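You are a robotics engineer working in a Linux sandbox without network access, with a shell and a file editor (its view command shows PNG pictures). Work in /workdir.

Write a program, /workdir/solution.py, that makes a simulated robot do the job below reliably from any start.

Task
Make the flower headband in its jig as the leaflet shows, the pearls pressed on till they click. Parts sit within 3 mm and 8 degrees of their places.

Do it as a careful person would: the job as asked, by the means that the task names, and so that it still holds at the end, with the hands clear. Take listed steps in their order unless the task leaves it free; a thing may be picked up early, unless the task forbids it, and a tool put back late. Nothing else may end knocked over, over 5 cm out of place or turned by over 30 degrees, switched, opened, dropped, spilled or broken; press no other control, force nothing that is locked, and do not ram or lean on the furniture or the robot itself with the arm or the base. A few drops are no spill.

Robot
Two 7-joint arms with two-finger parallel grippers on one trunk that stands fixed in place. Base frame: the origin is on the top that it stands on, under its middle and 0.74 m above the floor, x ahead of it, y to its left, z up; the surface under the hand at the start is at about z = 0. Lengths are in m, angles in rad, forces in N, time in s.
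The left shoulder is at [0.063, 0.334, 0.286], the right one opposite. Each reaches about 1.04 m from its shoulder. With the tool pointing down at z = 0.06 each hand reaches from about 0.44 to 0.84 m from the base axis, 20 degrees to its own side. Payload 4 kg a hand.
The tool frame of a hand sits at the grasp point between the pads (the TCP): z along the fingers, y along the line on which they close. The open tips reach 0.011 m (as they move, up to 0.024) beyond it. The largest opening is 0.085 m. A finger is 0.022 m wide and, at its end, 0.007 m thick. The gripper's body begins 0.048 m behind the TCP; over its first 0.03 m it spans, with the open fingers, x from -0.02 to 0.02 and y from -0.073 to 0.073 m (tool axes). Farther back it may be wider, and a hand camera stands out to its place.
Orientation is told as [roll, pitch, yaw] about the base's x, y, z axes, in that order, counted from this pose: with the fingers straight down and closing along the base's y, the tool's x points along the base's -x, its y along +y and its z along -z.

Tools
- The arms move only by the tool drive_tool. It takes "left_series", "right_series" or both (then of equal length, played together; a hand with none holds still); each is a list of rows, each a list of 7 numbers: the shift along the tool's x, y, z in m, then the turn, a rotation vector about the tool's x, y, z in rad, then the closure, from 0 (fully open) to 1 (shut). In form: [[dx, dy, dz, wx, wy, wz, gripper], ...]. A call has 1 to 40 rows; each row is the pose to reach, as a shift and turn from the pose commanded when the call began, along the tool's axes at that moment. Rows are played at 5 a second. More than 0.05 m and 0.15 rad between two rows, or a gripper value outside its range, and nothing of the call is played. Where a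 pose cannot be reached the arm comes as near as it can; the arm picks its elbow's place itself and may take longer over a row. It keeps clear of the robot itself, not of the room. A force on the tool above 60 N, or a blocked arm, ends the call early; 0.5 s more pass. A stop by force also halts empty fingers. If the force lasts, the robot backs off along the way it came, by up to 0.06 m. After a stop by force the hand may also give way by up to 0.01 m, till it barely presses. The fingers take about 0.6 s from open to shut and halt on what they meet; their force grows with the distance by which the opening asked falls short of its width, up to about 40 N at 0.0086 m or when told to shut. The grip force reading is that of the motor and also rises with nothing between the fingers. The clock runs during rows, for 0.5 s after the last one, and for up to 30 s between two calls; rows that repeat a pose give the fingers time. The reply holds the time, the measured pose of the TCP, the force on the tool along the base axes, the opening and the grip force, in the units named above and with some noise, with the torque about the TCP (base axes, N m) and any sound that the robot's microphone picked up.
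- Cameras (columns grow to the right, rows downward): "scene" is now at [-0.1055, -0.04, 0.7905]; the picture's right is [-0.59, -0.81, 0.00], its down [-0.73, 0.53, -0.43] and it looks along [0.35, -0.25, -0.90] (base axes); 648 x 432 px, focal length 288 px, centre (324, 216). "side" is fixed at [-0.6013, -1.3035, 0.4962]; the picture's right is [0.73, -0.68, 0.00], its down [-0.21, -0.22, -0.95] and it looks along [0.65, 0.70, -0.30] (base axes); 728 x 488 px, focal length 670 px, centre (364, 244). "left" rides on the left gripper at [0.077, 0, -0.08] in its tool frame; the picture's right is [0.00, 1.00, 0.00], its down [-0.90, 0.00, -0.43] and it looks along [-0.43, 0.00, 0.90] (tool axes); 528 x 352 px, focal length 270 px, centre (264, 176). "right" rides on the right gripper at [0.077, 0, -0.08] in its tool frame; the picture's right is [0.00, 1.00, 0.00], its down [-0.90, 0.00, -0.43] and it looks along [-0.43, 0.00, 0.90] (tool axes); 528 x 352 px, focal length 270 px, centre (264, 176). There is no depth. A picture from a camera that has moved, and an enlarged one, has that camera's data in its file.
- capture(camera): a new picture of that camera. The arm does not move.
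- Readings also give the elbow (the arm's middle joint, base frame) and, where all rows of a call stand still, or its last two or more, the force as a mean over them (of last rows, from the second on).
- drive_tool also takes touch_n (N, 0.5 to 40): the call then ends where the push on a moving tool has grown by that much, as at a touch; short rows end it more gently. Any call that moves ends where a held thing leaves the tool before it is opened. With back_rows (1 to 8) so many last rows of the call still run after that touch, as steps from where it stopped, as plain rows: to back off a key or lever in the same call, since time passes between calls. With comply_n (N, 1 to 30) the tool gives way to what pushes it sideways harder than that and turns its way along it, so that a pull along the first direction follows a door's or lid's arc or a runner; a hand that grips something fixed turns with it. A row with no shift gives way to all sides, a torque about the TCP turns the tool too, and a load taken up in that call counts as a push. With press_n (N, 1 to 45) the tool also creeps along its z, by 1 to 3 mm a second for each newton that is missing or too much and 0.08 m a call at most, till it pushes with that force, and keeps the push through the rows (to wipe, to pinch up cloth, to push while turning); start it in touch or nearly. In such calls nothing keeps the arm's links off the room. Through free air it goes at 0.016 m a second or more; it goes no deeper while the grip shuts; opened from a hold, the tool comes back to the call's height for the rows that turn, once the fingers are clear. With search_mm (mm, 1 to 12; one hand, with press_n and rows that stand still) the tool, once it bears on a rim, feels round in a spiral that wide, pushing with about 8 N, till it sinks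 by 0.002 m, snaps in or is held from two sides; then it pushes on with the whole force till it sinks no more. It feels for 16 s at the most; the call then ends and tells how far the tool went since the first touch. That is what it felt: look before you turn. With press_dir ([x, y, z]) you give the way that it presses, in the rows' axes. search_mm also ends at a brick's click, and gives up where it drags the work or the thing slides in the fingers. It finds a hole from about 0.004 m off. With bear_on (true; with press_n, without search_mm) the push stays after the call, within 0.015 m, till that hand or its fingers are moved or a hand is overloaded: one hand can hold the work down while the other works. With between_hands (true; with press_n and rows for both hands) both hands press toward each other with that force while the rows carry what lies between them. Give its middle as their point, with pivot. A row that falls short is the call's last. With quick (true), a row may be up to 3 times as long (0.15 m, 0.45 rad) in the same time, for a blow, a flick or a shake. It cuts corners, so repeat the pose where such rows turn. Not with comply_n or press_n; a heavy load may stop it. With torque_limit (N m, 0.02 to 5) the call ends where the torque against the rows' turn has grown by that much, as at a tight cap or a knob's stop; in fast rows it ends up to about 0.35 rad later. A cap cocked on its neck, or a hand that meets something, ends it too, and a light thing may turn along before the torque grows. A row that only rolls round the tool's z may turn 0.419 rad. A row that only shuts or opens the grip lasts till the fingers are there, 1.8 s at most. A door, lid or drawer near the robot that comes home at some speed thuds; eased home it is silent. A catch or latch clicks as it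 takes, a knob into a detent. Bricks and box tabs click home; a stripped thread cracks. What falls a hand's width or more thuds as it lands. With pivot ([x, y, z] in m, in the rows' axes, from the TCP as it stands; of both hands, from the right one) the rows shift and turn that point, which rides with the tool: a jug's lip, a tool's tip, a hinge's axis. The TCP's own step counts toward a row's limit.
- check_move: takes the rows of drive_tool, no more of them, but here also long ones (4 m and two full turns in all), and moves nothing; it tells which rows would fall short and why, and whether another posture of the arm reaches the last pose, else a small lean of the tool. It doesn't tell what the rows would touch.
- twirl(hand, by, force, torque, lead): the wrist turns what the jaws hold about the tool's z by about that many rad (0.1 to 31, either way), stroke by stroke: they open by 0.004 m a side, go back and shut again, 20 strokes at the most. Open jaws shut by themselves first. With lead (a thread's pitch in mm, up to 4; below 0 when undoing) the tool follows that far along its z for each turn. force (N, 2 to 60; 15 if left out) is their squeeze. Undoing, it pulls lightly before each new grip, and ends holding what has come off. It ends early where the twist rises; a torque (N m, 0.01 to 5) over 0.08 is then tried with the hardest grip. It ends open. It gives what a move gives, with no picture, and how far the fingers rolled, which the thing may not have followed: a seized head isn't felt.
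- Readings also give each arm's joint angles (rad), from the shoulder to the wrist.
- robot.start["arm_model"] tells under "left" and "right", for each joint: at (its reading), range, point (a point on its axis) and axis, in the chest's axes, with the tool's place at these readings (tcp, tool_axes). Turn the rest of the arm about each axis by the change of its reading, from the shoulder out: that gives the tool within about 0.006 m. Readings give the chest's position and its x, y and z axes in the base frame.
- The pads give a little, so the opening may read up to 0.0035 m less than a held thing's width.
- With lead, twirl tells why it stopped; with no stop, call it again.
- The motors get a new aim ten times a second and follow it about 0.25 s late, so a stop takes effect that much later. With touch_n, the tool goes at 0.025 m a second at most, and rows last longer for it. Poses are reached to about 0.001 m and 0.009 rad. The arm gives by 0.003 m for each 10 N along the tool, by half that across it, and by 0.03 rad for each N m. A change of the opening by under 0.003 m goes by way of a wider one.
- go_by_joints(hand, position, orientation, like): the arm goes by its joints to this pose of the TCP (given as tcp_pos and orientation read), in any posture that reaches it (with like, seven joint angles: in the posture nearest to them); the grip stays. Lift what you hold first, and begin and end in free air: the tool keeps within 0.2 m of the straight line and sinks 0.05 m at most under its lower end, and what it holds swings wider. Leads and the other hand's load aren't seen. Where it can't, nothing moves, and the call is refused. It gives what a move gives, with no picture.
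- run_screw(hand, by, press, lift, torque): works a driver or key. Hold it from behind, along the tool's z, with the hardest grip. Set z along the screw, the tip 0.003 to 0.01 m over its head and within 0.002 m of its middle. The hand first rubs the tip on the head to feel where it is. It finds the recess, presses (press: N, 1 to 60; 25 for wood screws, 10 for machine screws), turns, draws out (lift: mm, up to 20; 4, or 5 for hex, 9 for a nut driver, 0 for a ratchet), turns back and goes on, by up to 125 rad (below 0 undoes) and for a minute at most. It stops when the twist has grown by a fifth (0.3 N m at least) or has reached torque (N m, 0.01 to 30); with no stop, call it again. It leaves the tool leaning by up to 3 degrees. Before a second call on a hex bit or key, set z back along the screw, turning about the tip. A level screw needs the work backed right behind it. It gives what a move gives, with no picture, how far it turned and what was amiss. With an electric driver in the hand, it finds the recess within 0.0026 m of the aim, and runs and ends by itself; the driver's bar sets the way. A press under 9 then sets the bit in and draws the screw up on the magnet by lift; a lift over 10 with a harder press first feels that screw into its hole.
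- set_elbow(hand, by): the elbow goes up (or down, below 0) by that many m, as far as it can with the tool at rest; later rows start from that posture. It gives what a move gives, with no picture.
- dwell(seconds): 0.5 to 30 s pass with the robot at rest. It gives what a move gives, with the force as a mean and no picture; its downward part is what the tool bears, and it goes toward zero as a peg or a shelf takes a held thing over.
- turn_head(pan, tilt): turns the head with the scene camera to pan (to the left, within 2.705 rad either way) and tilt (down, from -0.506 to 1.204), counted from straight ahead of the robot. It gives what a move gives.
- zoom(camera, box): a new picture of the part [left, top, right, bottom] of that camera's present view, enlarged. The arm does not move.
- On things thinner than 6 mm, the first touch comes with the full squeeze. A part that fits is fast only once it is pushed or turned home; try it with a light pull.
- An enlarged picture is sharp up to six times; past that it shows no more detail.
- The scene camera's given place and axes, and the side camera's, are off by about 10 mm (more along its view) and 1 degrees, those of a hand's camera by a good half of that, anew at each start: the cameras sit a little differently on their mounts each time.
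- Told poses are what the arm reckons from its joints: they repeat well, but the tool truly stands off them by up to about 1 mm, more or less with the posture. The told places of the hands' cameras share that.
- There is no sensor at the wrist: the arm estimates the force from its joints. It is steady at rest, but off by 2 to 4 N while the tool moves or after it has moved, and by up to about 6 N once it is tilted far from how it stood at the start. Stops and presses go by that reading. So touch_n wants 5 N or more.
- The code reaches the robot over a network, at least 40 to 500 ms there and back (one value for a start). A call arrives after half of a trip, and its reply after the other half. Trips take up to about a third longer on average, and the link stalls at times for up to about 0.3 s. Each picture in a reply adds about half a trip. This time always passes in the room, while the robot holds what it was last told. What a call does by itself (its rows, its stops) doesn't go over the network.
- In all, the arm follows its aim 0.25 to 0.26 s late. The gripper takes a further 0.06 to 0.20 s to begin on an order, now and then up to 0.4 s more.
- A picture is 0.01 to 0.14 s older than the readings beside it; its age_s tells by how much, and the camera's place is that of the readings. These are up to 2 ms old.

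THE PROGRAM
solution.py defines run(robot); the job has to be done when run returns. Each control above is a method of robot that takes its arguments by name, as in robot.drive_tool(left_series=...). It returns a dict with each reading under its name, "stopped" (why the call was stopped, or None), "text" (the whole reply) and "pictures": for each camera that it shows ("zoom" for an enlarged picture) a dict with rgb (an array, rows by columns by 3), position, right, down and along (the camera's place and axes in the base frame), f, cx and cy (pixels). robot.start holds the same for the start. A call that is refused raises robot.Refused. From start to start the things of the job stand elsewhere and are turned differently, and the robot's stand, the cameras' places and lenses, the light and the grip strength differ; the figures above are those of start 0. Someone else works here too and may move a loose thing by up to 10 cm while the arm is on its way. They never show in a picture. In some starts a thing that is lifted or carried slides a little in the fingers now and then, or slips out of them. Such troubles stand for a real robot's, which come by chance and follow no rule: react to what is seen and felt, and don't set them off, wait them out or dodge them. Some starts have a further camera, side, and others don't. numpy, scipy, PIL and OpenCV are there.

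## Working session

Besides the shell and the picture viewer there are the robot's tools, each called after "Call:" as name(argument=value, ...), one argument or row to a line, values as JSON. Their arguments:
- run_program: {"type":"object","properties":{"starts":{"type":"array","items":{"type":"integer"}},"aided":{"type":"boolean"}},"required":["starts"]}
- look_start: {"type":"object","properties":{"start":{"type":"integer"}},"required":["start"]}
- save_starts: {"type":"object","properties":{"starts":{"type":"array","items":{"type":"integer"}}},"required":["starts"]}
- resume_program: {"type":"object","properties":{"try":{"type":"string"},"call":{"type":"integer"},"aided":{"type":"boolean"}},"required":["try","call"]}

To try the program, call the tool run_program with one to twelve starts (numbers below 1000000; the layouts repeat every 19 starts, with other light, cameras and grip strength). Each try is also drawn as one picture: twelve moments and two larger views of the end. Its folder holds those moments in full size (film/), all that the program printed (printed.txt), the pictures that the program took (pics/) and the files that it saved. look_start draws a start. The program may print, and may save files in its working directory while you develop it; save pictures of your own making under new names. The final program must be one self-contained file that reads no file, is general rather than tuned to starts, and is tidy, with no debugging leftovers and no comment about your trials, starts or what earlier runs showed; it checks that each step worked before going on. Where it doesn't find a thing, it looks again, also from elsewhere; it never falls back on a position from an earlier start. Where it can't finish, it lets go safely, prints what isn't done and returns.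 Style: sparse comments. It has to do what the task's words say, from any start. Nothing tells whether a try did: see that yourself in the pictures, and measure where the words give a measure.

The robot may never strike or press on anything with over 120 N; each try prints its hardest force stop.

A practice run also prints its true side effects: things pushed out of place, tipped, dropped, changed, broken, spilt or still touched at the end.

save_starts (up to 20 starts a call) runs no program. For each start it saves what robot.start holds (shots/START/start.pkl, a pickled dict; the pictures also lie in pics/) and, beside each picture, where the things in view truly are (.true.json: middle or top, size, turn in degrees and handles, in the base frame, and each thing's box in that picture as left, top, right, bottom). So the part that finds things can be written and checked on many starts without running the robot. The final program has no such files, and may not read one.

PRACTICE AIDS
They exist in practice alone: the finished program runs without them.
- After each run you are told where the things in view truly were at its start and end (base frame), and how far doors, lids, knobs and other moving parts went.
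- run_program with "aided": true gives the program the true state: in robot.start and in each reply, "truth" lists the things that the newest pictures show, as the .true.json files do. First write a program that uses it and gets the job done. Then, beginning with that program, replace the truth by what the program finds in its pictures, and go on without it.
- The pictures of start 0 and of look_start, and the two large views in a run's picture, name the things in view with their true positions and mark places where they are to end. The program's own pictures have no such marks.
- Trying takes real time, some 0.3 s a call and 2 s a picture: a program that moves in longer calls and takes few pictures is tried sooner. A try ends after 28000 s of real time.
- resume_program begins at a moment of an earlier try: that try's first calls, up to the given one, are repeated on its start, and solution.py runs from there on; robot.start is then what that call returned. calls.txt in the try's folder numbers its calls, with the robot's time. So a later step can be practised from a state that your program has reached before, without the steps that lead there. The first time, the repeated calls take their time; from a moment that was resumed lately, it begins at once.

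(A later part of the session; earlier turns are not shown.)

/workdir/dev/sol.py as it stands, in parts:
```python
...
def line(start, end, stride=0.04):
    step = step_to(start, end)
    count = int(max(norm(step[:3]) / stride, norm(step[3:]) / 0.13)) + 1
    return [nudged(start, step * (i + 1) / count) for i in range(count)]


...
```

View /workdir/dev/a.png

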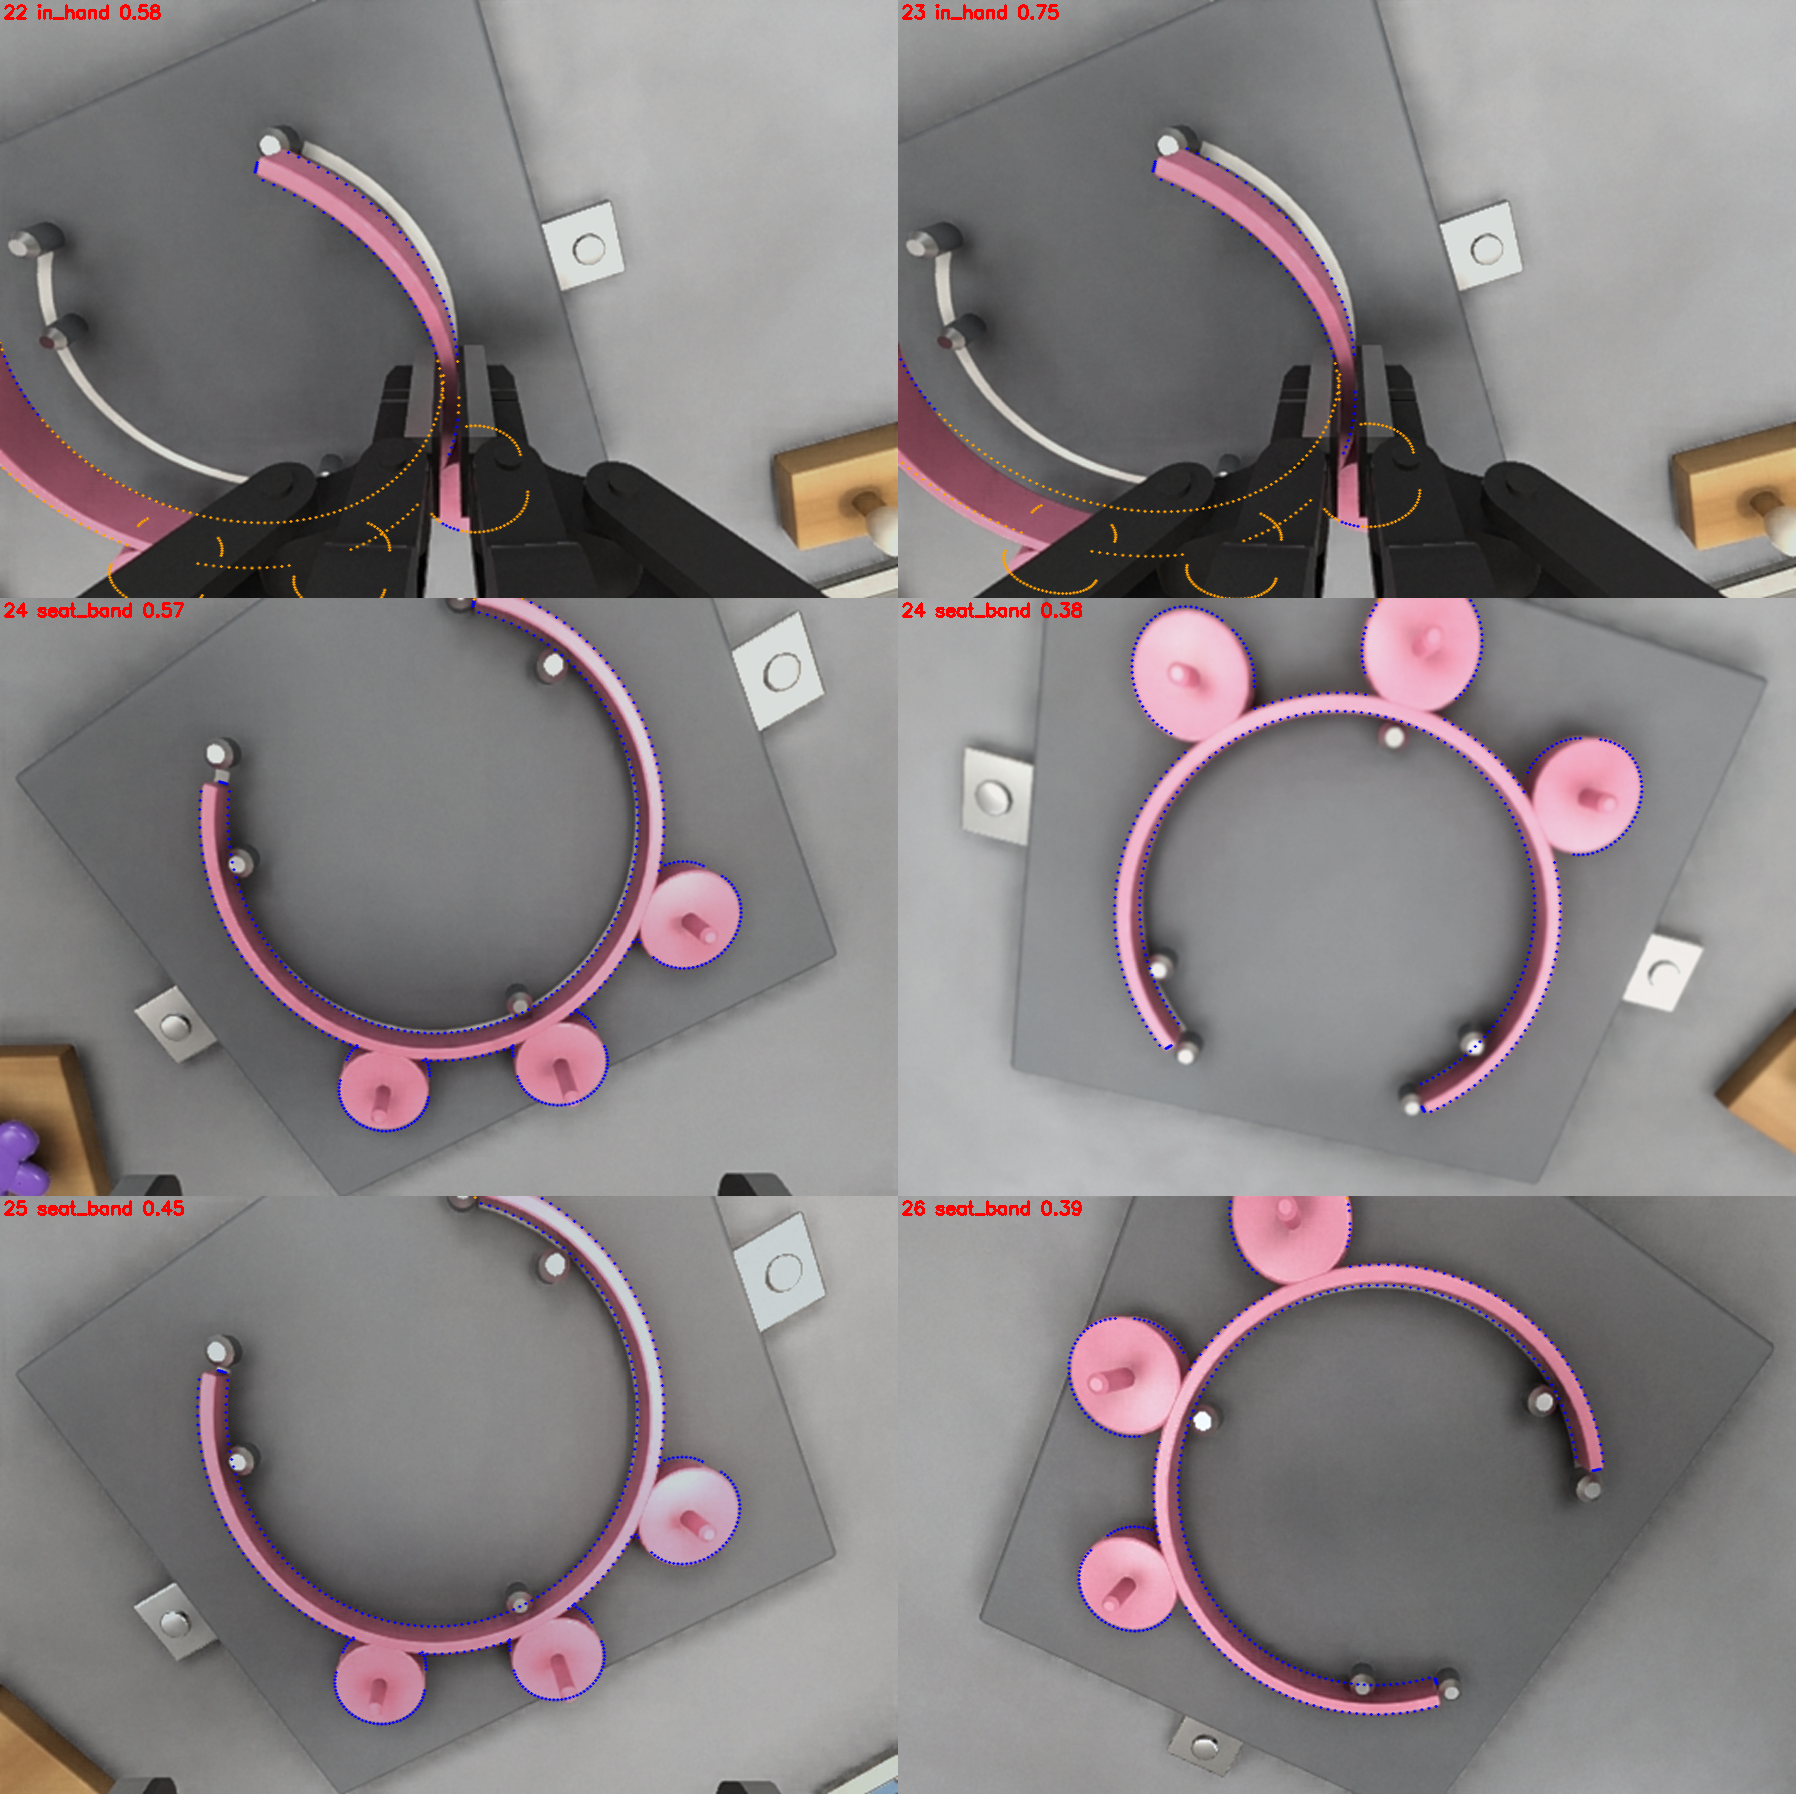

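```bash
cd /workdir; cat > dev/lg.sh <<'EOF'
# usage: lg.sh run/start from to  (call numbers)
r=${1%/*}; s=${1#*/}
awk -v a=$2 -v b=$3 '/^  #[0-9]+/{n=substr($1,2)+0} n>=a&&n<=b' runs/$(printf %03d $r)_start$s/log.txt | sed -E 's/ q=\[[^]]*\] el=\[[^]]*\]//; s/ +/ /g; s/the force on the tool changed by as much as was asked; the commanded pose now lies on the line.*/TOUCH/; s/-0\. /0 /g' | cut -c1-${4:-210}
EOF
sh dev/lg.sh 13/5 112 180
```

```text
 #113 t=143.3 l n=13 p=[234.4 285.9 313.8] w=50.3 F=[0.6, 1.2, 0.2] 
 #114 t=146.5 l n=13 p=[ 88. -78.9 100.5] w=50.3 F=[0.6, 1.2, 0.6] 
 #115 pic 32 left pick
 fit34 pick purple x1 p=[ 86.08 -77.94 24.04] yaw=-15.5 d=[ 0.35 -0.26 1.47] [ 0. 0. -0.17] share=1.00/85 | truth d=[-0.92 -0.94 1.04] yaw=-87.0 tilt=0
 fit35 pick purple x1 p=[ 86.12 -77.99 24.13] yaw=-15.5 d=[ 0.4 -0.29 1.56] [0 0. -0.18] share=1.00/85 | truth d=[-0.88 -0.99 1.13] yaw=-87.0 tilt=0
 fit36 pick purple x1 p=[ 85.7 -77.47 23. ] yaw=-15.4 d=[-0.54 0.38 0. ] [0. 0. 0.04] share=1.00/85 | truth d=[-1.3 -0.47 0. ] yaw=-87.0 tilt=0
 #116 t=147.9 l n=3 p=[ 87.9 -78.7 60.4] w=50.3 F=[-0.1, -0.2, 0.2] 
 err=[ 0.18 -0.1 -0.33] [ 0.09 -0.02 -0.22]
 #117 t=149.7 l n=6 p=[ 87.4 -78.9 40.6] w=50.3 F=[0.2, 0.0, -1.1] {'touch_n': 8} 
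 err=[-0.32 -0.3 -0.13] [ 0.09 -0.02 -0.22]
 #118 t=151.3 l n=3 p=[ 87.4 -78.8 40.5] w=38.2 F=[0.3, 0.0, -0.8] 
 #119 t=152.7 l n=4 p=[ 87.7 -78.6 49.2] w=38.2 F=[0.4, 0.4, -1.0] 
 err=[-0.02 0 0.47] [ 0.09 0.1 -0.22]
 #120 t=154.1 l n=4 p=[ 87.9 -78.8 88.7] w=38.2 F=[1.2, 0.6, -0.7] 
 err=[ 0.18 -0.2 -0.03] [ 0.09 0.1 -0.22]
 #121 pic 33 left in_hand
 fit37 in_hand purple x1 p=[ 85.69 -77.95 71.07] yaw=-16.1 d=[ 0.08 0.23 0 ] [0 0 0.87] share=0.60/41 | truth d=[-1.31 0.05 0.07] yaw=-87.0 tilt=1
 #123 t=157.4 l n=12 p=[256.3 121. 88.5] w=38.2 F=[0.7, -0.1, 0.7] 
 #124 pic 34 left thread
 fit38 in_hand purple x1 p=[253.67 119.89 70.99] yaw=54.1 d=[-0.02 -0.13 0 ] [0 0 -0.51] share=0.55/37 | truth d=[-1.33 -1.11 -0.01] yaw=-17.0 tilt=1
 fit39 in_hand purple x1 p=[255.85 120.72 72.64] yaw=54.6 d=[ 2.12 -0.23 -1.88] [0 -1.33 -0.96] share=0.91/61 | truth d=[ 0.85 -0.28 1.64] yaw=-17.0 tilt=1
 fit40 find_post band x1 p=[219.96 73.95 12. ] yaw=-0.2 d=[ 0.17 -0.08 0. ] [0 0 0.08] share=0.78/151 | truth d=[-1.04 -0.05 0. ] yaw=-90.0 tilt=0
 #125 t=158.8 l n=3 p=[275.7 127.7 74.5] w=38.2 F=[0.8, -0.6, 0.2] 
 err=[ 0.14 0.34 -0.44] [-0.11 0.08 0.09]
 #126 t=160.0 l n=3 p=[275.3 127.4 66.1] w=38.2 F=[0.4, -0.6, 0.2] 
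 err=[-0.26 0.04 0.16] [-0.11 0.08 0.09]
 #127 t=163.2 l n=13 p=[275.2 127.1 49. ] w=38.2 F=[1.4, -0.4, 0.8] {'touch_n': 6} 
 err=[-0.36 -0.26 -0.29] [-0.11 0.08 0.09]
 #128 t=164.6 l n=3 p=[275.1 127.1 49. ] w=46.4 F=[1.1, -0.2, 1.1] 
 #129 t=166.4 l n=6 p=[275.5 127.3 109.4] w=46.4 F=[0.8, -0.1, -0.1] 
 err=[-0.06 -0.06 0.11] [-0.11 0.08 0.09]
 #130 pic 35 left thread
 fit41 thread purple x1 p=[275.31 126.83 32.46] yaw=54.0 d=[-0.47 -0.09 3.46] [-0.29 0.93 0.25] share=0.94/80 | truth d=[ 0.31 -0.17 3.46] yaw=-18.0 tilt=0
!! purple: it does not sit right on its post; trying again
 #132 t=168.0 l n=3 p=[242.7 118.6 154.5] w=85.0 F=[0.8, 0.1, 0.5] 
 #133 pic 36 left inspect
 #134 pic 37 left inspect
 fit42 inspect purple x1 p=[274.45 126.61 32.89] yaw=-18.1 d=[ 3.33 2.49 15.89] [0 0. -0.15] share=0.92/78 | truth d=[-0.55 -0.39 3.89] yaw=-18.0 tilt=0
 plan left lean=0 hold=[ 0. 0. 21.12] w=0.038 twist=61->61
 #137 t=170.0 l n=3 p=[275.7 126.9 113.6] w=50.3 F=[0.1, -0.7, 0.3] 
 #138 pic 38 left pick
 fit43 pick purple x1 p=[275.1 126.69 32.33] yaw=-18.2 d=[ 0.59 0.28 -0.57] [0 0 -0.02] share=0.92/78 | truth d=[ 0.1 -0.31 3.33] yaw=-18.0 tilt=0
 fit44 pick purple x2 p=[274.19 126.42 30.77] yaw=-18.1 d=[-0.19 -0.25 -2.13] [0 0. 0.06] share=0.88/149 | truth d=[-0.81 -0.58 1.77] yaw=-18.0 tilt=0
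 #139 t=171.6 l n=4 p=[275.2 126.7 72.1] w=50.3 F=[0.5, 1.3, -0.6] 
 err=[ 0.1 -0.11 0.32] [0.17 0.11 0.01]
 #140 t=173.6 l n=7 p=[274.7 126.9 52.1] w=50.3 F=[1.2, -0.2, 0.0] {'touch_n': 8} 
 err=[-0.4 0.09 0.32] [0.17 0.11 0.01]
 #141 t=175.2 l n=3 p=[274.6 126.9 52.2] w=38.2 F=[1.0, -0.1, 0.3] 
 #142 t=176.4 l n=3 p=[275.5 126.9 60.1] w=38.2 F=[1.3, -0.2, -0.3] 
 err=[0.4 0.09 0.32] [0.11 0.11 0.01]
 #143 t=177.8 l n=4 p=[275.4 126.8 92.4] w=38.2 F=[1.5, 0.2, -0.2] 
 err=[ 0.3 -0.01 0.39] [ 0. 0.11 -0.11]
 #144 pic 39 left in_hand
 fit45 in_hand purple x1 p=[275.83 126.87 71.26] yaw=-18.1 d=[ 1.1 -0.08 0 ] [0 0 0.06] share=0.90/60 | truth d=[ 0.83 -0.13 2.26] yaw=-18.0 tilt=1
 fit46 in_hand purple x1 p=[275.85 126.85 71.08] yaw=-18.1 d=[ 1.22 -0.06 0.16] [0 -1.8 0.02] share=1.00/67 | truth d=[ 0.85 -0.15 2.08] yaw=-18.0 tilt=1
 #146 t=179.1 l n=2 p=[253.2 120.6 92.5] w=38.2 F=[0.6, -0.3, 0.1] 
 #147 pic 40 left thread
 fit47 in_hand purple x1 p=[254.1 120.81 70.7 ] yaw=-17.9 d=[-0.02 0.02 0 ] [ 0. 0 -0.16] share=1.00/67 | truth d=[ 0.1 -0.19 1.7 ] yaw=-18.0 tilt=1
 fit48 find_post band x1 p=[218.17 73.81 12. ] yaw=-0.7 d=[-1.62 -0.22 0. ] [ 0. 0 -0.43] share=0.76/123 | truth d=[-0.83 -0.57 0. ] yaw=-91.0 tilt=0
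 #148 t=180.6 l n=3 p=[272.7 126.4 80.3] w=38.2 F=[0.2, -1.3, 0.3] 
 err=[-0.39 0.05 -0.16] [ 0.11 -0.2 -0.02]
 #149 t=181.8 l n=3 p=[273.6 126.3 71.2] w=38.2 F=[0.7, -1.0, 0.7] 
 err=[ 0.51 -0.05 -0.26] [ 0.11 -0.2 0.1 ]
 #150 t=185.5 l n=15 p=[273.7 126.2 52.5] w=38.2 F=[1.6, -0.3, 0.7] {'touch_n': 6} stopped in row 15 (left hand): the force on the tool changed by as much as was asked; the commanded pose now lies on the row's 
 err=[ 0.61 -0.15 2.04] [ 0.11 -0.08 -0.02]
 #151 t=187.1 l n=3 p=[273.7 126.2 52.5] w=46.4 F=[0.9, -0.7, -0.1] 
 #152 t=188.7 l n=5 p=[274.1 126.2 112.7] w=46.4 F=[0.0, -0.4, -1.4] 
 err=[ 1.01 -0.15 0.2 ] [ 0.11 -0.08 -0.02]
 #153 pic 41 left thread
 fit49 thread purple x1 p=[274.43 126.39 31.93] yaw=-18.1 d=[ 0.3 -0.16 2.93] [-0.62 0.12 0.11] share=0.96/82 | truth d=[0.43 0.39 2.93] yaw=-18.0 tilt=0
!! purple: it does not sit right on its post; trying again
 #155 t=190.3 l n=3 p=[241.2 118.1 153.9] w=85.0 F=[1.9, -0.1, 0.4] 
 #156 pic 42 left inspect
 #157 pic 43 left inspect
 fit50 inspect purple x1 p=[274.41 126.3 33.04] yaw=-18.2 d=[ 3.5 2.88 16.04] [0 0. -0.2] share=0.91/77 | truth d=[0.41 0.3 4.04] yaw=-18.0 tilt=0
 plan left lean=0 hold=[ 0. 0. 21.12] w=0.038 twist=61->61
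 #160 t=192.4 l n=3 p=[275.6 126.5 113.7] w=50.3 F=[0.7, 0.3, 0.7] 
 #161 pic 44 left pick
 fit51 pick purple x1 p=[274.97 126.57 32.61] yaw=-18.3 d=[ 0.44 0.43 -0.43] [0 0 -0.09] share=0.92/78 | truth d=[0.97 0.57 3.61] yaw=-18.0 tilt=0
 fit52 pick purple x2 p=[274.21 126.22 31.3 ] yaw=-18.2 d=[-0.17 -0.14 -1.74] [0 0. 0.03] share=0.89/152 | truth d=[0.21 0.22 2.3 ] yaw=-18.0 tilt=0
 #162 t=194.0 l n=4 p=[275.6 126.7 72.1] w=50.3 F=[2.0, -0.2, 0.3] 
 err=[ 0.47 0.09 -0.19] [ 0.11 -0.11 -0.09]
 #163 t=195.8 l n=6 p=[275.3 126.2 52.3] w=50.3 F=[-0.2, -0.7, -0.6] {'touch_n': 8} 
 err=[ 0.17 -0.41 0.01] [ 0.11 -0.11 0.02]
 #164 t=197.7 l n=3 p=[275.4 126.4 52.5] w=38.2 F=[-0.2, -0.7, -0.5] 
 #165 t=198.8 l n=3 p=[275.6 126.7 60.6] w=38.2 F=[-0.2, -0.3, -0.4] 
 err=[0.47 0.09 0.31] [ 0.11 -0.11 0.02]
 #166 t=200.2 l n=4 p=[275.7 126.2 92.2] w=38.2 F=[2.1, 0.2, 0.4] 
 err=[ 0.57 -0.41 0.21] [0 0. 0.02]
 #167 pic 45 left in_hand
 fit53 in_hand purple x1 p=[275.62 126.53 71.12] yaw=-18.4 d=[ 1.28 -0.22 0. ] [0 0 0.28] share=0.96/64 | truth d=[0.62 0.53 2.12] yaw=-18.0 tilt=1
 fit54 in_hand purple x1 p=[275.18 126.35 70.37] yaw=-18.4 d=[ 0.87 -0.17 0.76] [0 -1.15 0.25] share=0.96/64 | truth d=[0.18 0.35 1.37] yaw=-18.0 tilt=1
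 #169 t=201.5 l n=2 p=[254.4 120.1 92.8] w=38.2 F=[1.4, 0.3, -0.2] 
 #170 pic 46 left thread
 fit55 in_hand purple x1 p=[254.32 120.33 71.06] yaw=-18.3 d=[ 0.03 -0.02 0 ] [ 0. 0 -0.03] share=0.93/62 | truth d=[0.32 0.33 2.06] yaw=-18.0 tilt=1
 fit56 find_post band x1 p=[218.25 73.39 12. ] yaw=-0.5 d=[-1.53 -0.64 0. ] [ 0. 0 -0.3] share=0.77/127 | truth d=[-0.75 -0.99 0. ] yaw=-91.0 tilt=0
 #171 t=203.0 l n=3 p=[273.8 126.3 80.6] w=38.2 F=[1.3, 0.4, -0.2] 
 err=[-0.16 0.13 -0.14] [ 0.23 -0.35 0.05]
 #172 t=204.2 l n=3 p=[274.2 126.1 71.9] w=38.2 F=[0.9, 0.3, 0.3] 
 err=[ 0.24 -0.07 0.16] [ 0.23 -0.24 0.05]
 #173 t=205.9 l n=15 p=[274.7 126.3 67.8] w=38.2 F=[2.0, 1.1, 1.3] {'touch_n': 6} stopped in row 5 (left hand): the force on the tool changed by as much as was asked; the commanded pose now lies on the row's li
 err=[ 0.74 0.13 17.06] [ 0.12 -0.06 -0.06]
!! searching
 #174 t=209.0 l n=2 p=[275.4 126.4 52.4] w=38.2 F=[0.8, 0.6, 1.9] {'press_n': 8, 'search_mm': 4} stopped in row 2 (left hand): it sank and bears again, or is held from two sides; the commanded pose is now the m
time_s: 209.0
left_tcp_pos: [0.2754, 0.1264, 0.0524]
left_orientation: [-0.012, 0.003, -2.828]
left_ft_force: [0.8, 0.6, 1.9]
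left_mean force: [2.13, 1.48, 4.26]
left_moment: [0.06, -0.02, -0.02]
left_width: 0.0382
left_finger_force: 37.2
left_joint angles: [-1.866, -0.6, -2.344, 2.306, -0.838, 0.56, -0.131]
left_elbow: [0.1151, 0.0938, 0.6299]
right_tcp_pos: [-0.0393, -0.6019, 0.3998]
right_orientation: [0.004, -0.002, 1.011]
right_ft_force: [-2.0, 0.6, 1.3]
right_mean force: [-1.92, 0.83, 1.17]
right_moment: [-0.08, -0.26, 0.01]
right_width: 0.085
right_finger_force: 0.1
right_joint angles: [0.003, -0.644, 1.023, 1.641, 0.559, 1.834, -1.056]
right_elbow: [-0.1878, -0.339, 0.6258]
left joints allow a turn about the tool's z of: [4.014, -3.316]
the left tool went since the first touch: [0.0005, 0.0002, -0.0153]
chest position: [0.0001, 0.0, 0.2857]
chest axes: [[1.0, 0.0, 0.0], [0.0, 1.0, 0.0], [0.0, 0.0, 1.0]]
head pan, tilt: [0.358, 1.056]
stopped in row 2 (left hand): it sank and bears again, or is held from two sides; the commanded pose is now the measured one
 #175 t=210.6 l n=3 p=[275.4 126.4 52.4] w=46.0 F=[1.0, 0.6, 0.8] 
 #176 t=212.4 l n=6 p=[275. 126.3 112.7] w=46.0 F=[1.0, -0.2, -0.1] 
 err=[-0.4 -0.1 0.3] [-0.11 0 0 ]
 #177 pic 47 left thread
 fit57 thread purple x1 p=[274.44 127.53 30.89] yaw=-17.0 d=[-0.09 1.21 1.89] [-1.02 1.03 1.27] share=0.95/81 | truth d=[ 0.44 -0.47 1.89] yaw=-17.0 tilt=0
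== green middle t=212.4 call=177 leads [(1.43, 156, -146)]
 #179 t=215.2 l n=9 p=[ 122.2 -137.4 140.8] w=85.0 F=[0.4, -0.6, -0.1] 
 #180 pic 48 left inspect
```

```bash
cd /workdir; sh dev/lg.sh 13/9 128 250 | grep -vE "^(left|right|chest|head|time_s|stopped in)" | grep -v "inspect"
```

```text
 #128 t=169.5 l n=9 p=[ 280. -319.6 137.7] w=85.3 F=[1.3, 1.0, 1.2] 
 plan left lean=6 hold=[ 0. 1.62 15.4 ] w=0.0533 twist=-25->-37
 #133 t=172.3 l n=5 p=[ 298.6 -360.9 100.3] w=65.3 F=[1.2, 1.7, 0.8] 
 #134 pic 38 left pick
 fit42 pick green x1 p=[ 297.21 -363.08 23.88] yaw=-5.3 d=[-0.06 -0.17 -0.21] [ 0. 0. -0.05] share=1.00/136 | truth d=[-1.79 -0.08 0.88] yaw=-95.0 tilt=0
 fit43 pick green x2 p=[ 297.26 -362.94 23.73] yaw=-5.2 d=[-0.03 -0.03 -0.36] [ 0. 0. -0.02] share=1.00/271 | truth d=[-1.74 0.06 0.73] yaw=-95.0 tilt=0
 fit44 pick green x1 p=[ 297.27 -362.75 23. ] yaw=-5.3 d=[-0.01 0.2 0. ] [ 0. 0 -0.03] share=0.96/131 | truth d=[-1.73 0.25 0. ] yaw=-95.0 tilt=0
 #135 t=174.2 l n=4 p=[ 297.9 -361.2 59.3] w=65.3 F=[0.3, 2.0, 1.7] 
 err=[-0.13 -0.38 0.54] [-0.09 -0.1 -0.22]
 #136 t=176.2 l n=7 p=[ 297.8 -361.7 38.7] w=65.3 F=[0.9, 1.7, 2.4] {'touch_n': 8} 
 err=[-0.23 -0.88 -0.06] [-0.09 0.02 -0.22]
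 #137 t=178.2 l n=3 p=[ 297.9 -361.8 39.2] w=52.8 F=[2.0, 2.5, 2.2] 
 #138 t=179.5 l n=3 p=[ 298.1 -361.8 47.1] w=52.8 F=[1.9, 2.3, -0.3] 
 err=[ 0.07 -0.98 0.34] [-0.14 0.02 0.23]
 #139 t=181.0 l n=4 p=[ 297.8 -360.7 86.7] w=52.8 F=[1.5, 0.6, 1.3] 
 err=[-0.23 0.12 -0.06] [-0.14 0.02 0.23]
 #140 pic 39 left in_hand
 fit45 in_hand green x1 p=[ 296.51 -362.04 71.01] yaw=-5.4 d=[-0.56 0.11 0 ] [0 0 -0.15] share=0.84/96 | truth d=[-2.49 -0.04 0.01] yaw=-95.0 tilt=1
 #142 t=184.1 l n=9 p=[346.2 -53.1 87.1] w=52.8 F=[0.4, 0.5, 2.2] 
 #143 pic 40 left thread
 fit46 in_hand green x1 p=[345.18 -54.66 71.2 ] yaw=0.2 d=[ 0.14 0.05 0 ] [0 0 0.15] share=0.84/81 | truth d=[-1.82 -0.66 0.2 ] yaw=-90.0 tilt=0
 fit47 find_post band x1 p=[268.77 -76.44 12. ] yaw=-0.1 d=[-0.16 -0.72 0. ] [0 0 -0.73] share=0.71/39 | truth d=[-1.23 -0.83 0. ] yaw=-91.0 tilt=0
 #144 t=185.7 l n=3 p=[346.2 -76.8 80.6] w=52.8 F=[0.4, 2.5, 0.8] 
 err=[-0.38 -0.89 -0.15] [0.03 0.13 0.29]
 #145 t=187.0 l n=3 p=[346.3 -76. 71.4] w=52.8 F=[0.8, 0.3, 0.7] 
 err=[-0.28 -0.09 -0.35] [-0.03 0.13 0.29]
 #146 t=189.1 l n=17 p=[347.1 -76.8 66.8] w=52.8 F=[-0.2, 1.1, 2.2] {'touch_n': 6} stopped in row 7 (left hand): the force on the tool changed by as much as was asked; the commanded pose now lies on the row's l
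 err=[ 0.52 -0.89 17.7 ] [-0.03 0.13 0.29]
!! searching
 #147 t=207.5 l n=2 p=[348.8 -70.9 45. ] w=52.8 F=[0.8, 2.2, 8.5] {'press_n': 8, 'search_mm': 4} 
the left tool went since the first touch: [0.0022, 0.007, 0.0]
 #148 t=209.8 l n=3 p=[348.6 -71.1 45.1] w=61.1 F=[0.3, -0.1, 0.3] 
 #149 t=211.5 l n=5 p=[346.5 -70.3 101.8] w=61.1 F=[2.2, 1.1, 1.5] 
 err=[-2.3 0.6 -3.2] [0. 0. 0.]
 #150 pic 41 left thread
 fit48 thread green x1 p=[347.2 -73.1 31.24] yaw=1.3 d=[1.46 3.52 2.24] [-0.25 0.44 0.72] share=0.97/132 | truth d=[-1.8 -1.1 2.24] yaw=-89.0 tilt=1
!! green: it does not sit right on its post; trying again
 #152 t=213.3 l n=3 p=[345.3 -40.5 152.8] w=85.3 F=[1.5, 1.8, 0.7] 
 plan left lean=0 hold=[ 0. 0. 18.71] w=0.0533 twist=-43->-44
 #157 t=215.9 l n=3 p=[347.2 -71.6 108. ] w=65.3 F=[0.6, 1.7, 1.4] 
 #158 pic 44 left pick
 fit50 pick green x1 p=[347.5 -72.57 30.59] yaw=1.2 d=[ 0.13 -0.32 0.05] [ 0. 0. -0.11] share=0.99/134 | truth d=[-1.5 -0.57 1.59] yaw=-89.0 tilt=1
 fit51 pick green x2 p=[347.45 -72.29 30.22] yaw=1.3 d=[ 0.09 -0.04 -0.32] [ 0. 0. -0.04] share=0.95/259 | truth d=[-1.55 -0.29 1.22] yaw=-89.0 tilt=1
 #159 t=217.5 l n=3 p=[347.4 -71.3 68.2] w=65.3 F=[1.3, 1.3, 1.7] 
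 err=[-0.7 0.49 -1.1 ] [ 0. 0. -0.]
 #160 t=219.3 l n=6 p=[348.4 -71.4 48.2] w=65.3 F=[1.6, 1.2, 2.0] {'touch_n': 8} 
 err=[ 0.3 0.39 -1.1 ] [ 0. 0. -0.]
 #161 t=221.0 l n=3 p=[348.4 -71.5 48.5] w=54.9 F=[1.0, 1.4, 2.5] 
 #162 t=222.5 l n=4 p=[347.8 -71.2 56.4] w=54.9 F=[1.0, 0.8, 0.6] 
 err=[-0.3 0.59 -0.9 ] [ 0. 0. -0.]
 #163 t=223.9 l n=4 p=[347.7 -71.6 89.1] w=54.9 F=[1.5, 2.8, 0.9] 
 err=[-0.4 0.19 -0.99] [ 0. 0. -0.]
 #164 pic 45 left in_hand
 fit52 in_hand green x1 p=[346.57 -72.75 71.28] yaw=0.8 d=[0.27 0.38 0. ] [0 0. 0.48] share=0.73/88 | truth d=[-1.43 -0.75 1.28] yaw=-89.0 tilt=1
 #166 t=225.5 l n=2 p=[350.1 -51.6 88.8] w=54.9 F=[0.2, 1.0, 1.2] 
 #167 pic 46 left thread
 fit53 in_hand green x1 p=[349.18 -52.77 70.32] yaw=0.4 d=[-0.29 -0.47 0. ] [0 0. -0.14] share=0.70/67 | truth d=[-1.82 -0.77 1.32] yaw=-89.0 tilt=1
 fit54 find_post band x1 p=[269.83 -74.59 12. ] yaw=1.8 d=[ 0.92 1.13 0 ] [0 0 1.18] share=0.97/69 | truth d=[-2.19 0.18 0 ] yaw=-88.0 tilt=0
 #168 t=227.1 l n=3 p=[347.8 -70.9 82.2] w=54.9 F=[1.3, 0.8, 0.1] 
 err=[ 0.38 0.37 -0.8 ] [0 0. 0.11]
 #169 t=228.3 l n=3 p=[347.5 -70.9 73.8] w=54.9 F=[1.7, 0.4, 1.4] 
 err=[ 0.08 0.37 -0.2 ] [0 0. 0.11]
 #170 t=232.8 l n=19 p=[347.8 -71.4 48.6] w=54.9 F=[1.9, 1.6, 5.3] {'touch_n': 6} 
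 err=[ 0.38 -0.13 1.6 ] [0.06 0. 0.11]
 #171 t=234.9 l n=3 p=[347.8 -71.4 48.7] w=61.6 F=[1.7, 1.1, 1.2] 
 #172 t=236.6 l n=5 p=[347.4 -71.2 106.8] w=61.6 F=[0.6, 1.2, 1.0] 
 err=[-0.02 0.07 -0.2 ] [0 0. 0.11]
 #173 pic 47 left thread
 fit55 thread green x1 p=[346.63 -72.16 29.99] yaw=0.8 d=[-0.17 0.05 0.99] [0.81 0.46 0.18] share=0.99/135 | truth d=[-1.37 -0.16 0.99] yaw=-89.0 tilt=0
== yellow right t=236.6 call=173 leads [(1.6, 227, -357), (1.41, 286, -435)]
 #175 t=239.6 l n=8 p=[ 239.9 -309.6 137.4] w=85.3 F=[0.8, 1.2, -0.1] 
 plan left lean=0 hold=[ 0. 0. 18.98] w=0.0266 twist=-19->-29
 #180 t=242.2 l n=3 p=[ 228.2 -355.4 103. ] w=38.7 F=[1.1, 0.1, 0.9] 
 #181 pic 50 left pick
 fit57 pick yellow x1 p=[ 228.45 -357.06 25.03] yaw=24.7 d=[-0.08 -0.5 0.53] [ 0. 0 -0.] share=1.00/102 | truth d=[-1.55 -0.06 2.03] yaw=-95.0 tilt=0
 fit58 pick yellow x2 p=[ 228.43 -356.58 23.95] yaw=24.8 d=[ 0.11 -0.05 -0.54] [ 0. 0 0.01] share=1.00/204 | truth d=[-1.57 0.42 0.95] yaw=-95.0 tilt=0
 fit59 pick yellow x1 p=[ 228.6 -356.22 23. ] yaw=24.8 d=[0.31 0.26 0. ] [ 0. 0 0.01] share=1.00/102 | truth d=[-1.4 0.78 0. ] yaw=-95.0 tilt=0
 #182 t=244.1 l n=4 p=[ 228.6 -355.4 61.7] w=38.7 F=[1.4, 1.7, 1.6] 
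 err=[-0.69 0.26 -0.68] [ 0.23 -0.23 0.14]
 #183 t=245.9 l n=6 p=[ 228.6 -355.2 41.1] w=38.7 F=[0.3, 1.0, 0.8] {'touch_n': 8} 
 err=[-0.69 0.46 -1.28] [ 0.23 -0.23 0.14]
 #184 t=248.1 l n=3 p=[ 228.5 -355.2 42.1] w=26.5 F=[0.5, 1.5, 2.8] 
 #185 t=249.4 l n=3 p=[ 228.6 -355.2 49.6] w=26.5 F=[0.6, 1.1, 0.2] 
 err=[-0.69 0.46 -0.78] [ 0.23 -0.23 0.14]
 #186 t=250.8 l n=4 p=[ 228.4 -355.1 89.7] w=26.5 F=[1.5, 0.4, 0.1] 
 err=[-0.89 0.56 -0.68] [ 0.23 -0.23 0.14]
 #187 pic 51 left in_hand
 fit60 in_hand yellow x1 p=[ 227.65 -356.73 71.09] yaw=24.3 d=[ 0.58 0.08 0 ] [0 0 0.31] share=0.89/72 | truth d=[-1.35 -0.73 0.09] yaw=-95.0 tilt=2
 #189 t=253.7 l n=8 p=[ 325.4 -104.7 89.3] w=26.5 F=[0.9, 0.7, 1.8] 
 #190 pic 52 left thread
 fit61 in_hand yellow x1 p=[ 324.44 -105.31 70.82] yaw=30.1 d=[-1.4 0.3 0 ] [0 0 -0.02] share=0.62/51 | truth d=[-1.56 0.69 -1.18] yaw=-89.0 tilt=1
 fit62 in_hand yellow x1 p=[ 324.79 -106.7 72.73] yaw=30.3 d=[-0.03 -0.03 -1.94] [ 0. -1.18 -0.21] share=0.74/61 | truth d=[-1.21 -0.7 0.73] yaw=-89.0 tilt=1
 fit63 find_post blue x1 p=[ 327.17 -125.91 29. ] yaw=-13.6 d=[1.35 3.3 0. ] [ 0. 0 2.73] share=0.88/75 | truth d=[-1.83 0.09 0. ] yaw=-86.0 tilt=0
 #191 t=255.3 l n=3 p=[ 325.8 -127.2 75. ] w=26.5 F=[0.1, 2.0, 1.7] 
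 err=[ 0.22 -0.43 -0.19] [-0.01 -0.21 0.23]
 #192 t=256.6 l n=3 p=[ 325.9 -127.3 66. ] w=26.5 F=[0.7, 1.1, 2.7] 
 err=[ 0.32 -0.53 -0.19] [-0.01 -0.21 0.23]
 #193 t=258.4 l n=9 p=[ 326.1 -127.3 63.2] w=26.5 F=[1.4, 1.1, 1.7] {'touch_n': 6} stopped in row 6 (left hand): the force on the tool changed by as much as was asked; the commanded pose now lies on the row's l
 err=[ 0.52 -0.53 8.81] [-0.01 -0.21 0.23]
!! searching
 #194 t=264.1 l n=2 p=[ 326.6 -123.8 55.4] w=26.5 F=[-0.1, 0.5, 3.8] {'press_n': 8, 'search_mm': 4} stopped in row 2 (left hand): it sank and bears again, or is held from two sides; the commanded pose is now th
the left tool went since the first touch: [0.0001, 0.0038, -0.0078]
 #195 t=265.5 l n=3 p=[ 326.6 -123.8 55.3] w=34.3 F=[0.6, 0.5, 2.4] 
 #196 t=267.2 l n=5 p=[ 326.4 -123.7 115.4] w=34.3 F=[1.1, 0.6, 1.1] 
 err=[-0.2 0.1 0. ] [0 0.11 0. ]
 #197 pic 53 left thread
 fit64 thread yellow x1 p=[ 325.28 -127.12 38.15] yaw=29.9 d=[1.13 1.09 3.15] [-0.78 0.47 -0.69] share=0.98/100 | truth d=[-1.72 -1.12 3.15] yaw=-90.0 tilt=0
!! yellow: it does not sit right on its post; trying again
 #199 t=269.1 l n=3 p=[325.7 -92.9 161.1] w=85.3 F=[1.3, 0.4, 1.7] 
 plan left lean=0 hold=[ 0. 0. 22.18] w=0.0266 twist=-30->-29
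 #204 t=272.1 l n=3 p=[ 326.4 -125.1 118.4] w=38.7 F=[0.6, 1.7, 2.3] 
 #205 pic 56 left pick
 fit66 pick yellow x1 p=[ 325.29 -126.39 36.56] yaw=-30.1 d=[ 0.12 -0.36 0.5 ] [ 0. 0. -0.13] share=1.00/102 | truth d=[-1.71 -0.39 1.56] yaw=-90.0 tilt=0
 fit67 pick yellow x2 p=[ 325.34 -125.96 35.71] yaw=-30.0 d=[-0.05 0.03 -0.35] [ 0. 0. -0.01] share=1.00/204 | truth d=[-1.66 0.04 0.71] yaw=-90.0 tilt=0
 #206 t=273.9 l n=4 p=[ 326.3 -125.4 78.4] w=38.7 F=[1.2, 1.8, 1.6] 
 err=[ 0.26 -0.07 0.07] [-0.17 -0.11 0.01]
 #207 t=276.0 l n=7 p=[ 325.6 -125.2 57.7] w=38.7 F=[1.1, 0.6, 2.0] {'touch_n': 8} 
 err=[-0.44 0.13 -0.63] [-0.17 -0.11 0.01]
 #208 t=278.1 l n=3 p=[ 325.6 -125.2 57.9] w=26.5 F=[1.0, 0.8, 2.4] 
 #209 t=279.9 l n=4 p=[ 326.2 -125.7 66.9] w=26.5 F=[1.4, 0.2, 0.5] 
 err=[ 0.16 -0.37 0.57] [-0.06 0 0.01]
 #210 t=281.1 l n=3 p=[ 325.5 -125.4 93.3] w=26.5 F=[1.0, 1.4, 0.5] 
 err=[-0.54 -0.07 -0.32] [0 0.11 0.01]
 #211 pic 57 left in_hand
 fit68 in_hand yellow x1 p=[ 324.48 -126.16 71.4 ] yaw=-29.4 d=[-0.17 0.09 0 ] [ 0. 0 -0.6] share=0.84/69 | truth d=[-1.52 -0.16 1.4 ] yaw=-90.0 tilt=0
 #213 t=282.6 l n=2 p=[ 325.5 -106.1 93.4] w=26.5 F=[0.1, -0.3, 1.2] 
 #214 pic 58 left thread
 fit69 in_hand yellow x1 p=[ 324.53 -107.26 70.9 ] yaw=-29.0 d=[ 0.01 -0.06 0 ] [ 0. 0 -0.45] share=0.78/65 | truth d=[-1.47 -0.26 0.9 ] yaw=-90.0 tilt=0
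 fit70 find_post blue x1 p=[ 324.93 -125.75 29. ] yaw=-14.5 d=[-0.84 2.83 0. ] [ 0. 0 1.84] share=0.85/72 | truth d=[-2.07 0.25 0. ] yaw=-87.0 tilt=0
 #215 t=284.3 l n=3 p=[ 325.3 -125.2 80.2] w=26.5 F=[0.6, 1.7, 1.7] 
 err=[-0.37 -0.07 -0.8 ] [-0.06 0.11 -0.06]
 #216 t=285.6 l n=3 p=[ 325.3 -125.2 71.6] w=26.5 F=[1.2, 0.6, 1.7] 
 err=[-0.37 -0.07 -0.4 ] [-0.06 0.11 -0.06]
 #217 t=288.5 l n=11 p=[ 325.8 -125.7 57.7] w=26.5 F=[1.6, 1.5, 4.3] {'touch_n': 6} 
 err=[ 0.13 -0.57 0.7 ] [-0.06 0.11 -0.06]
 #218 t=290.2 l n=3 p=[ 325.8 -126. 57. ] w=34.3 F=[0.8, 2.2, 1.4] 
 #219 t=292.0 l n=6 p=[ 325.5 -125.1 117.1] w=34.3 F=[0.8, 1.5, -0.6] 
 err=[-0.17 0.03 0.1 ] [-0.06 0.11 -0.06]
 #220 pic 59 left thread
 fit71 thread yellow x1 p=[ 324.74 -126.23 34.9 ] yaw=-30.5 d=[ 0.07 -0.52 -0.1 ] [ 1.87 0.75 -1.08] share=1.00/102 | truth d=[-1.26 -0.23 -0.1 ] yaw=-90.0 tilt=0
== yellow left t=292.0 call=220 leads [(9.0, 228, -357), (1.41, 286, -435)]
 #222 t=294.7 l n=7 p=[ 241.3 -309. 142.2] w=84.8 F=[0.4, 1.6, 1.1] 
 #225 t=299.8 l n=19 p=[275.3 345.1 364. ] w=84.8 F=[2.1, -0.1, 0.1] 
 #226 t=304.2 l n=18 p=[-39. 603.3 398.4] w=84.8 F=[0.3, 0.7, 1.4] 
 #228 t=308.3 r n=15 p=[ 286. -399.3 141.4] w=85.3 F=[-0.2, -0.8, 1.4] 
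 plan right lean=0 hold=[ 0. 0. 18.98] w=0.0266 twist=-72->-79
 #233 t=311.6 r n=3 p=[ 291.2 -430.4 102.8] w=38.5 F=[-1.4, 0.9, 1.0] 
 #234 pic 63 right pick
 fit73 pick yellow x1 p=[ 292.32 -430.51 24.72] yaw=24.7 d=[ 0.2 -0.4 0.18] [ 0. 0 -0.05] share=1.00/102 | truth d=[-0.68 -0.51 1.72] yaw=-95.0 tilt=0
 fit74 pick yellow x2 p=[ 292.15 -430.16 24.12] yaw=24.7 d=[ 0.19 -0.02 -0.42] [ 0. 0 -0.07] share=1.00/204 | truth d=[-0.85 -0.16 1.12] yaw=-95.0 tilt=0
 fit75 pick yellow x1 p=[ 292.39 -429.56 23. ] yaw=24.7 d=[0.47 0.44 0. ] [ 0. 0 -0.03] share=1.00/102 | truth d=[-0.61 0.44 0. ] yaw=-95.0 tilt=0
 #235 t=313.4 r n=4 p=[ 290.7 -429.8 61. ] w=38.5 F=[-0.8, 0.6, 2.0] 
 err=[-2.1 0.11 -1.11] [-0.4 0.11 0.17]
 #236 t=315.3 r n=6 p=[ 290.9 -429.5 40.5] w=38.5 F=[-2.3, -0.3, 0.7] {'touch_n': 8} 
 err=[-1.9 0.41 -1.61] [-0.4 0.11 0.29]
 #237 t=317.0 r n=3 p=[ 290.9 -429.5 40.5] w=26.5 F=[-2.1, -0.4, 1.0] 
 #238 t=318.2 r n=3 p=[ 290.8 -429.5 49. ] w=26.5 F=[-1.5, 0.9, 0.5] 
 err=[-2. 0.41 -1.11] [-0.29 0.11 0.17]
 #239 t=319.7 r n=4 p=[ 290.8 -429.7 89. ] w=26.5 F=[-2.0, -0.4, -0.1] 
 err=[-2. 0.21 -1.11] [-0.4 0.11 0.17]
 #240 pic 64 right in_hand
 fit76 in_hand yellow x1 p=[ 290.87 -429.3 71.59] yaw=25.2 d=[ 0.04 -0.52 0 ] [ 0. 0 -0.8] share=0.70/61 | truth d=[-0.13 0.7 0.59] yaw=-95.0 tilt=1
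 #242 t=323.9 r n=13 p=[302.6 -11.5 87.4] w=26.5 F=[-1.4, -0.4, 0.2] 
 #243 pic 65 right thread
 fit77 in_hand yellow x1 p=[302.66 -10.3 70.57] yaw=89.7 d=[-0.34 0.05 0 ] [ 0. 0 0.99] share=0.66/57 | truth d=[-0.34 0.7 -0.43] yaw=-30.0 tilt=1
 fit78 find_post purple x1 p=[322.51 -18.23 29. ] yaw=-14.7 d=[-3.65 3.46 0. ] [0. 0. 2.83] share=0.82/70 | truth d=[-0.49 0.77 0. ] yaw=-87.0 tilt=0
 #244 t=325.7 r n=3 p=[322.8 -22.9 74.8] w=26.5 F=[-2.0, 0.1, 1.0] 
 err=[-1.18 -0.41 -1.66] [-0.17 -0.23 0.27]
 #245 t=327.0 r n=3 p=[323. -22.4 66.6] w=26.5 F=[-2.8, 1.5, 0.8] 
 err=[-0.98 0.09 -0.86] [-0.17 -0.23 0.27]
 #246 t=328.6 r n=9 p=[323. -22.2 63.9] w=26.5 F=[-2.4, 2.1, 2.4] {'touch_n': 6} stopped in row 5 (right hand): the force on the tool changed by as much as was asked; the commanded pose now lies on the row's li
 err=[-0.98 0.29 8.24] [-0.17 -0.23 0.27]
!! searching
 #247 t=332.1 r n=2 p=[323.8 -21.5 55.7] w=26.5 F=[-3.3, 0.3, 0.5] {'press_n': 8, 'search_mm': 4} stopped in row 2 (right hand): it sank and bears again, or is held from two sides; the commanded pose is now the
the right tool went since the first touch: [0.0004, 0.0004, -0.0082]
 #248 t=333.5 r n=3 p=[323.9 -21.5 55.6] w=34.3 F=[-3.0, 0.6, -0.2] 
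 #249 t=335.4 r n=6 p=[323.8 -21.7 115.6] w=34.3 F=[-2.2, 0.9, 0.1] 
 err=[ 0. -0.2 -0.1] [0. 0. 0.]
 #250 pic 66 right thread
 fit79 thread yellow x1 p=[323.78 -21.02 35.11] yaw=90.7 d=[ 0.65 -0.03 0.11] [1. 0.2 0.12] share=1.00/102 | truth d=[-1.22 -0.02 0.11] yaw=-30.0 tilt=0
== pink middle t=335.4 call=250 leads [(1.55, 220, -426)]
```

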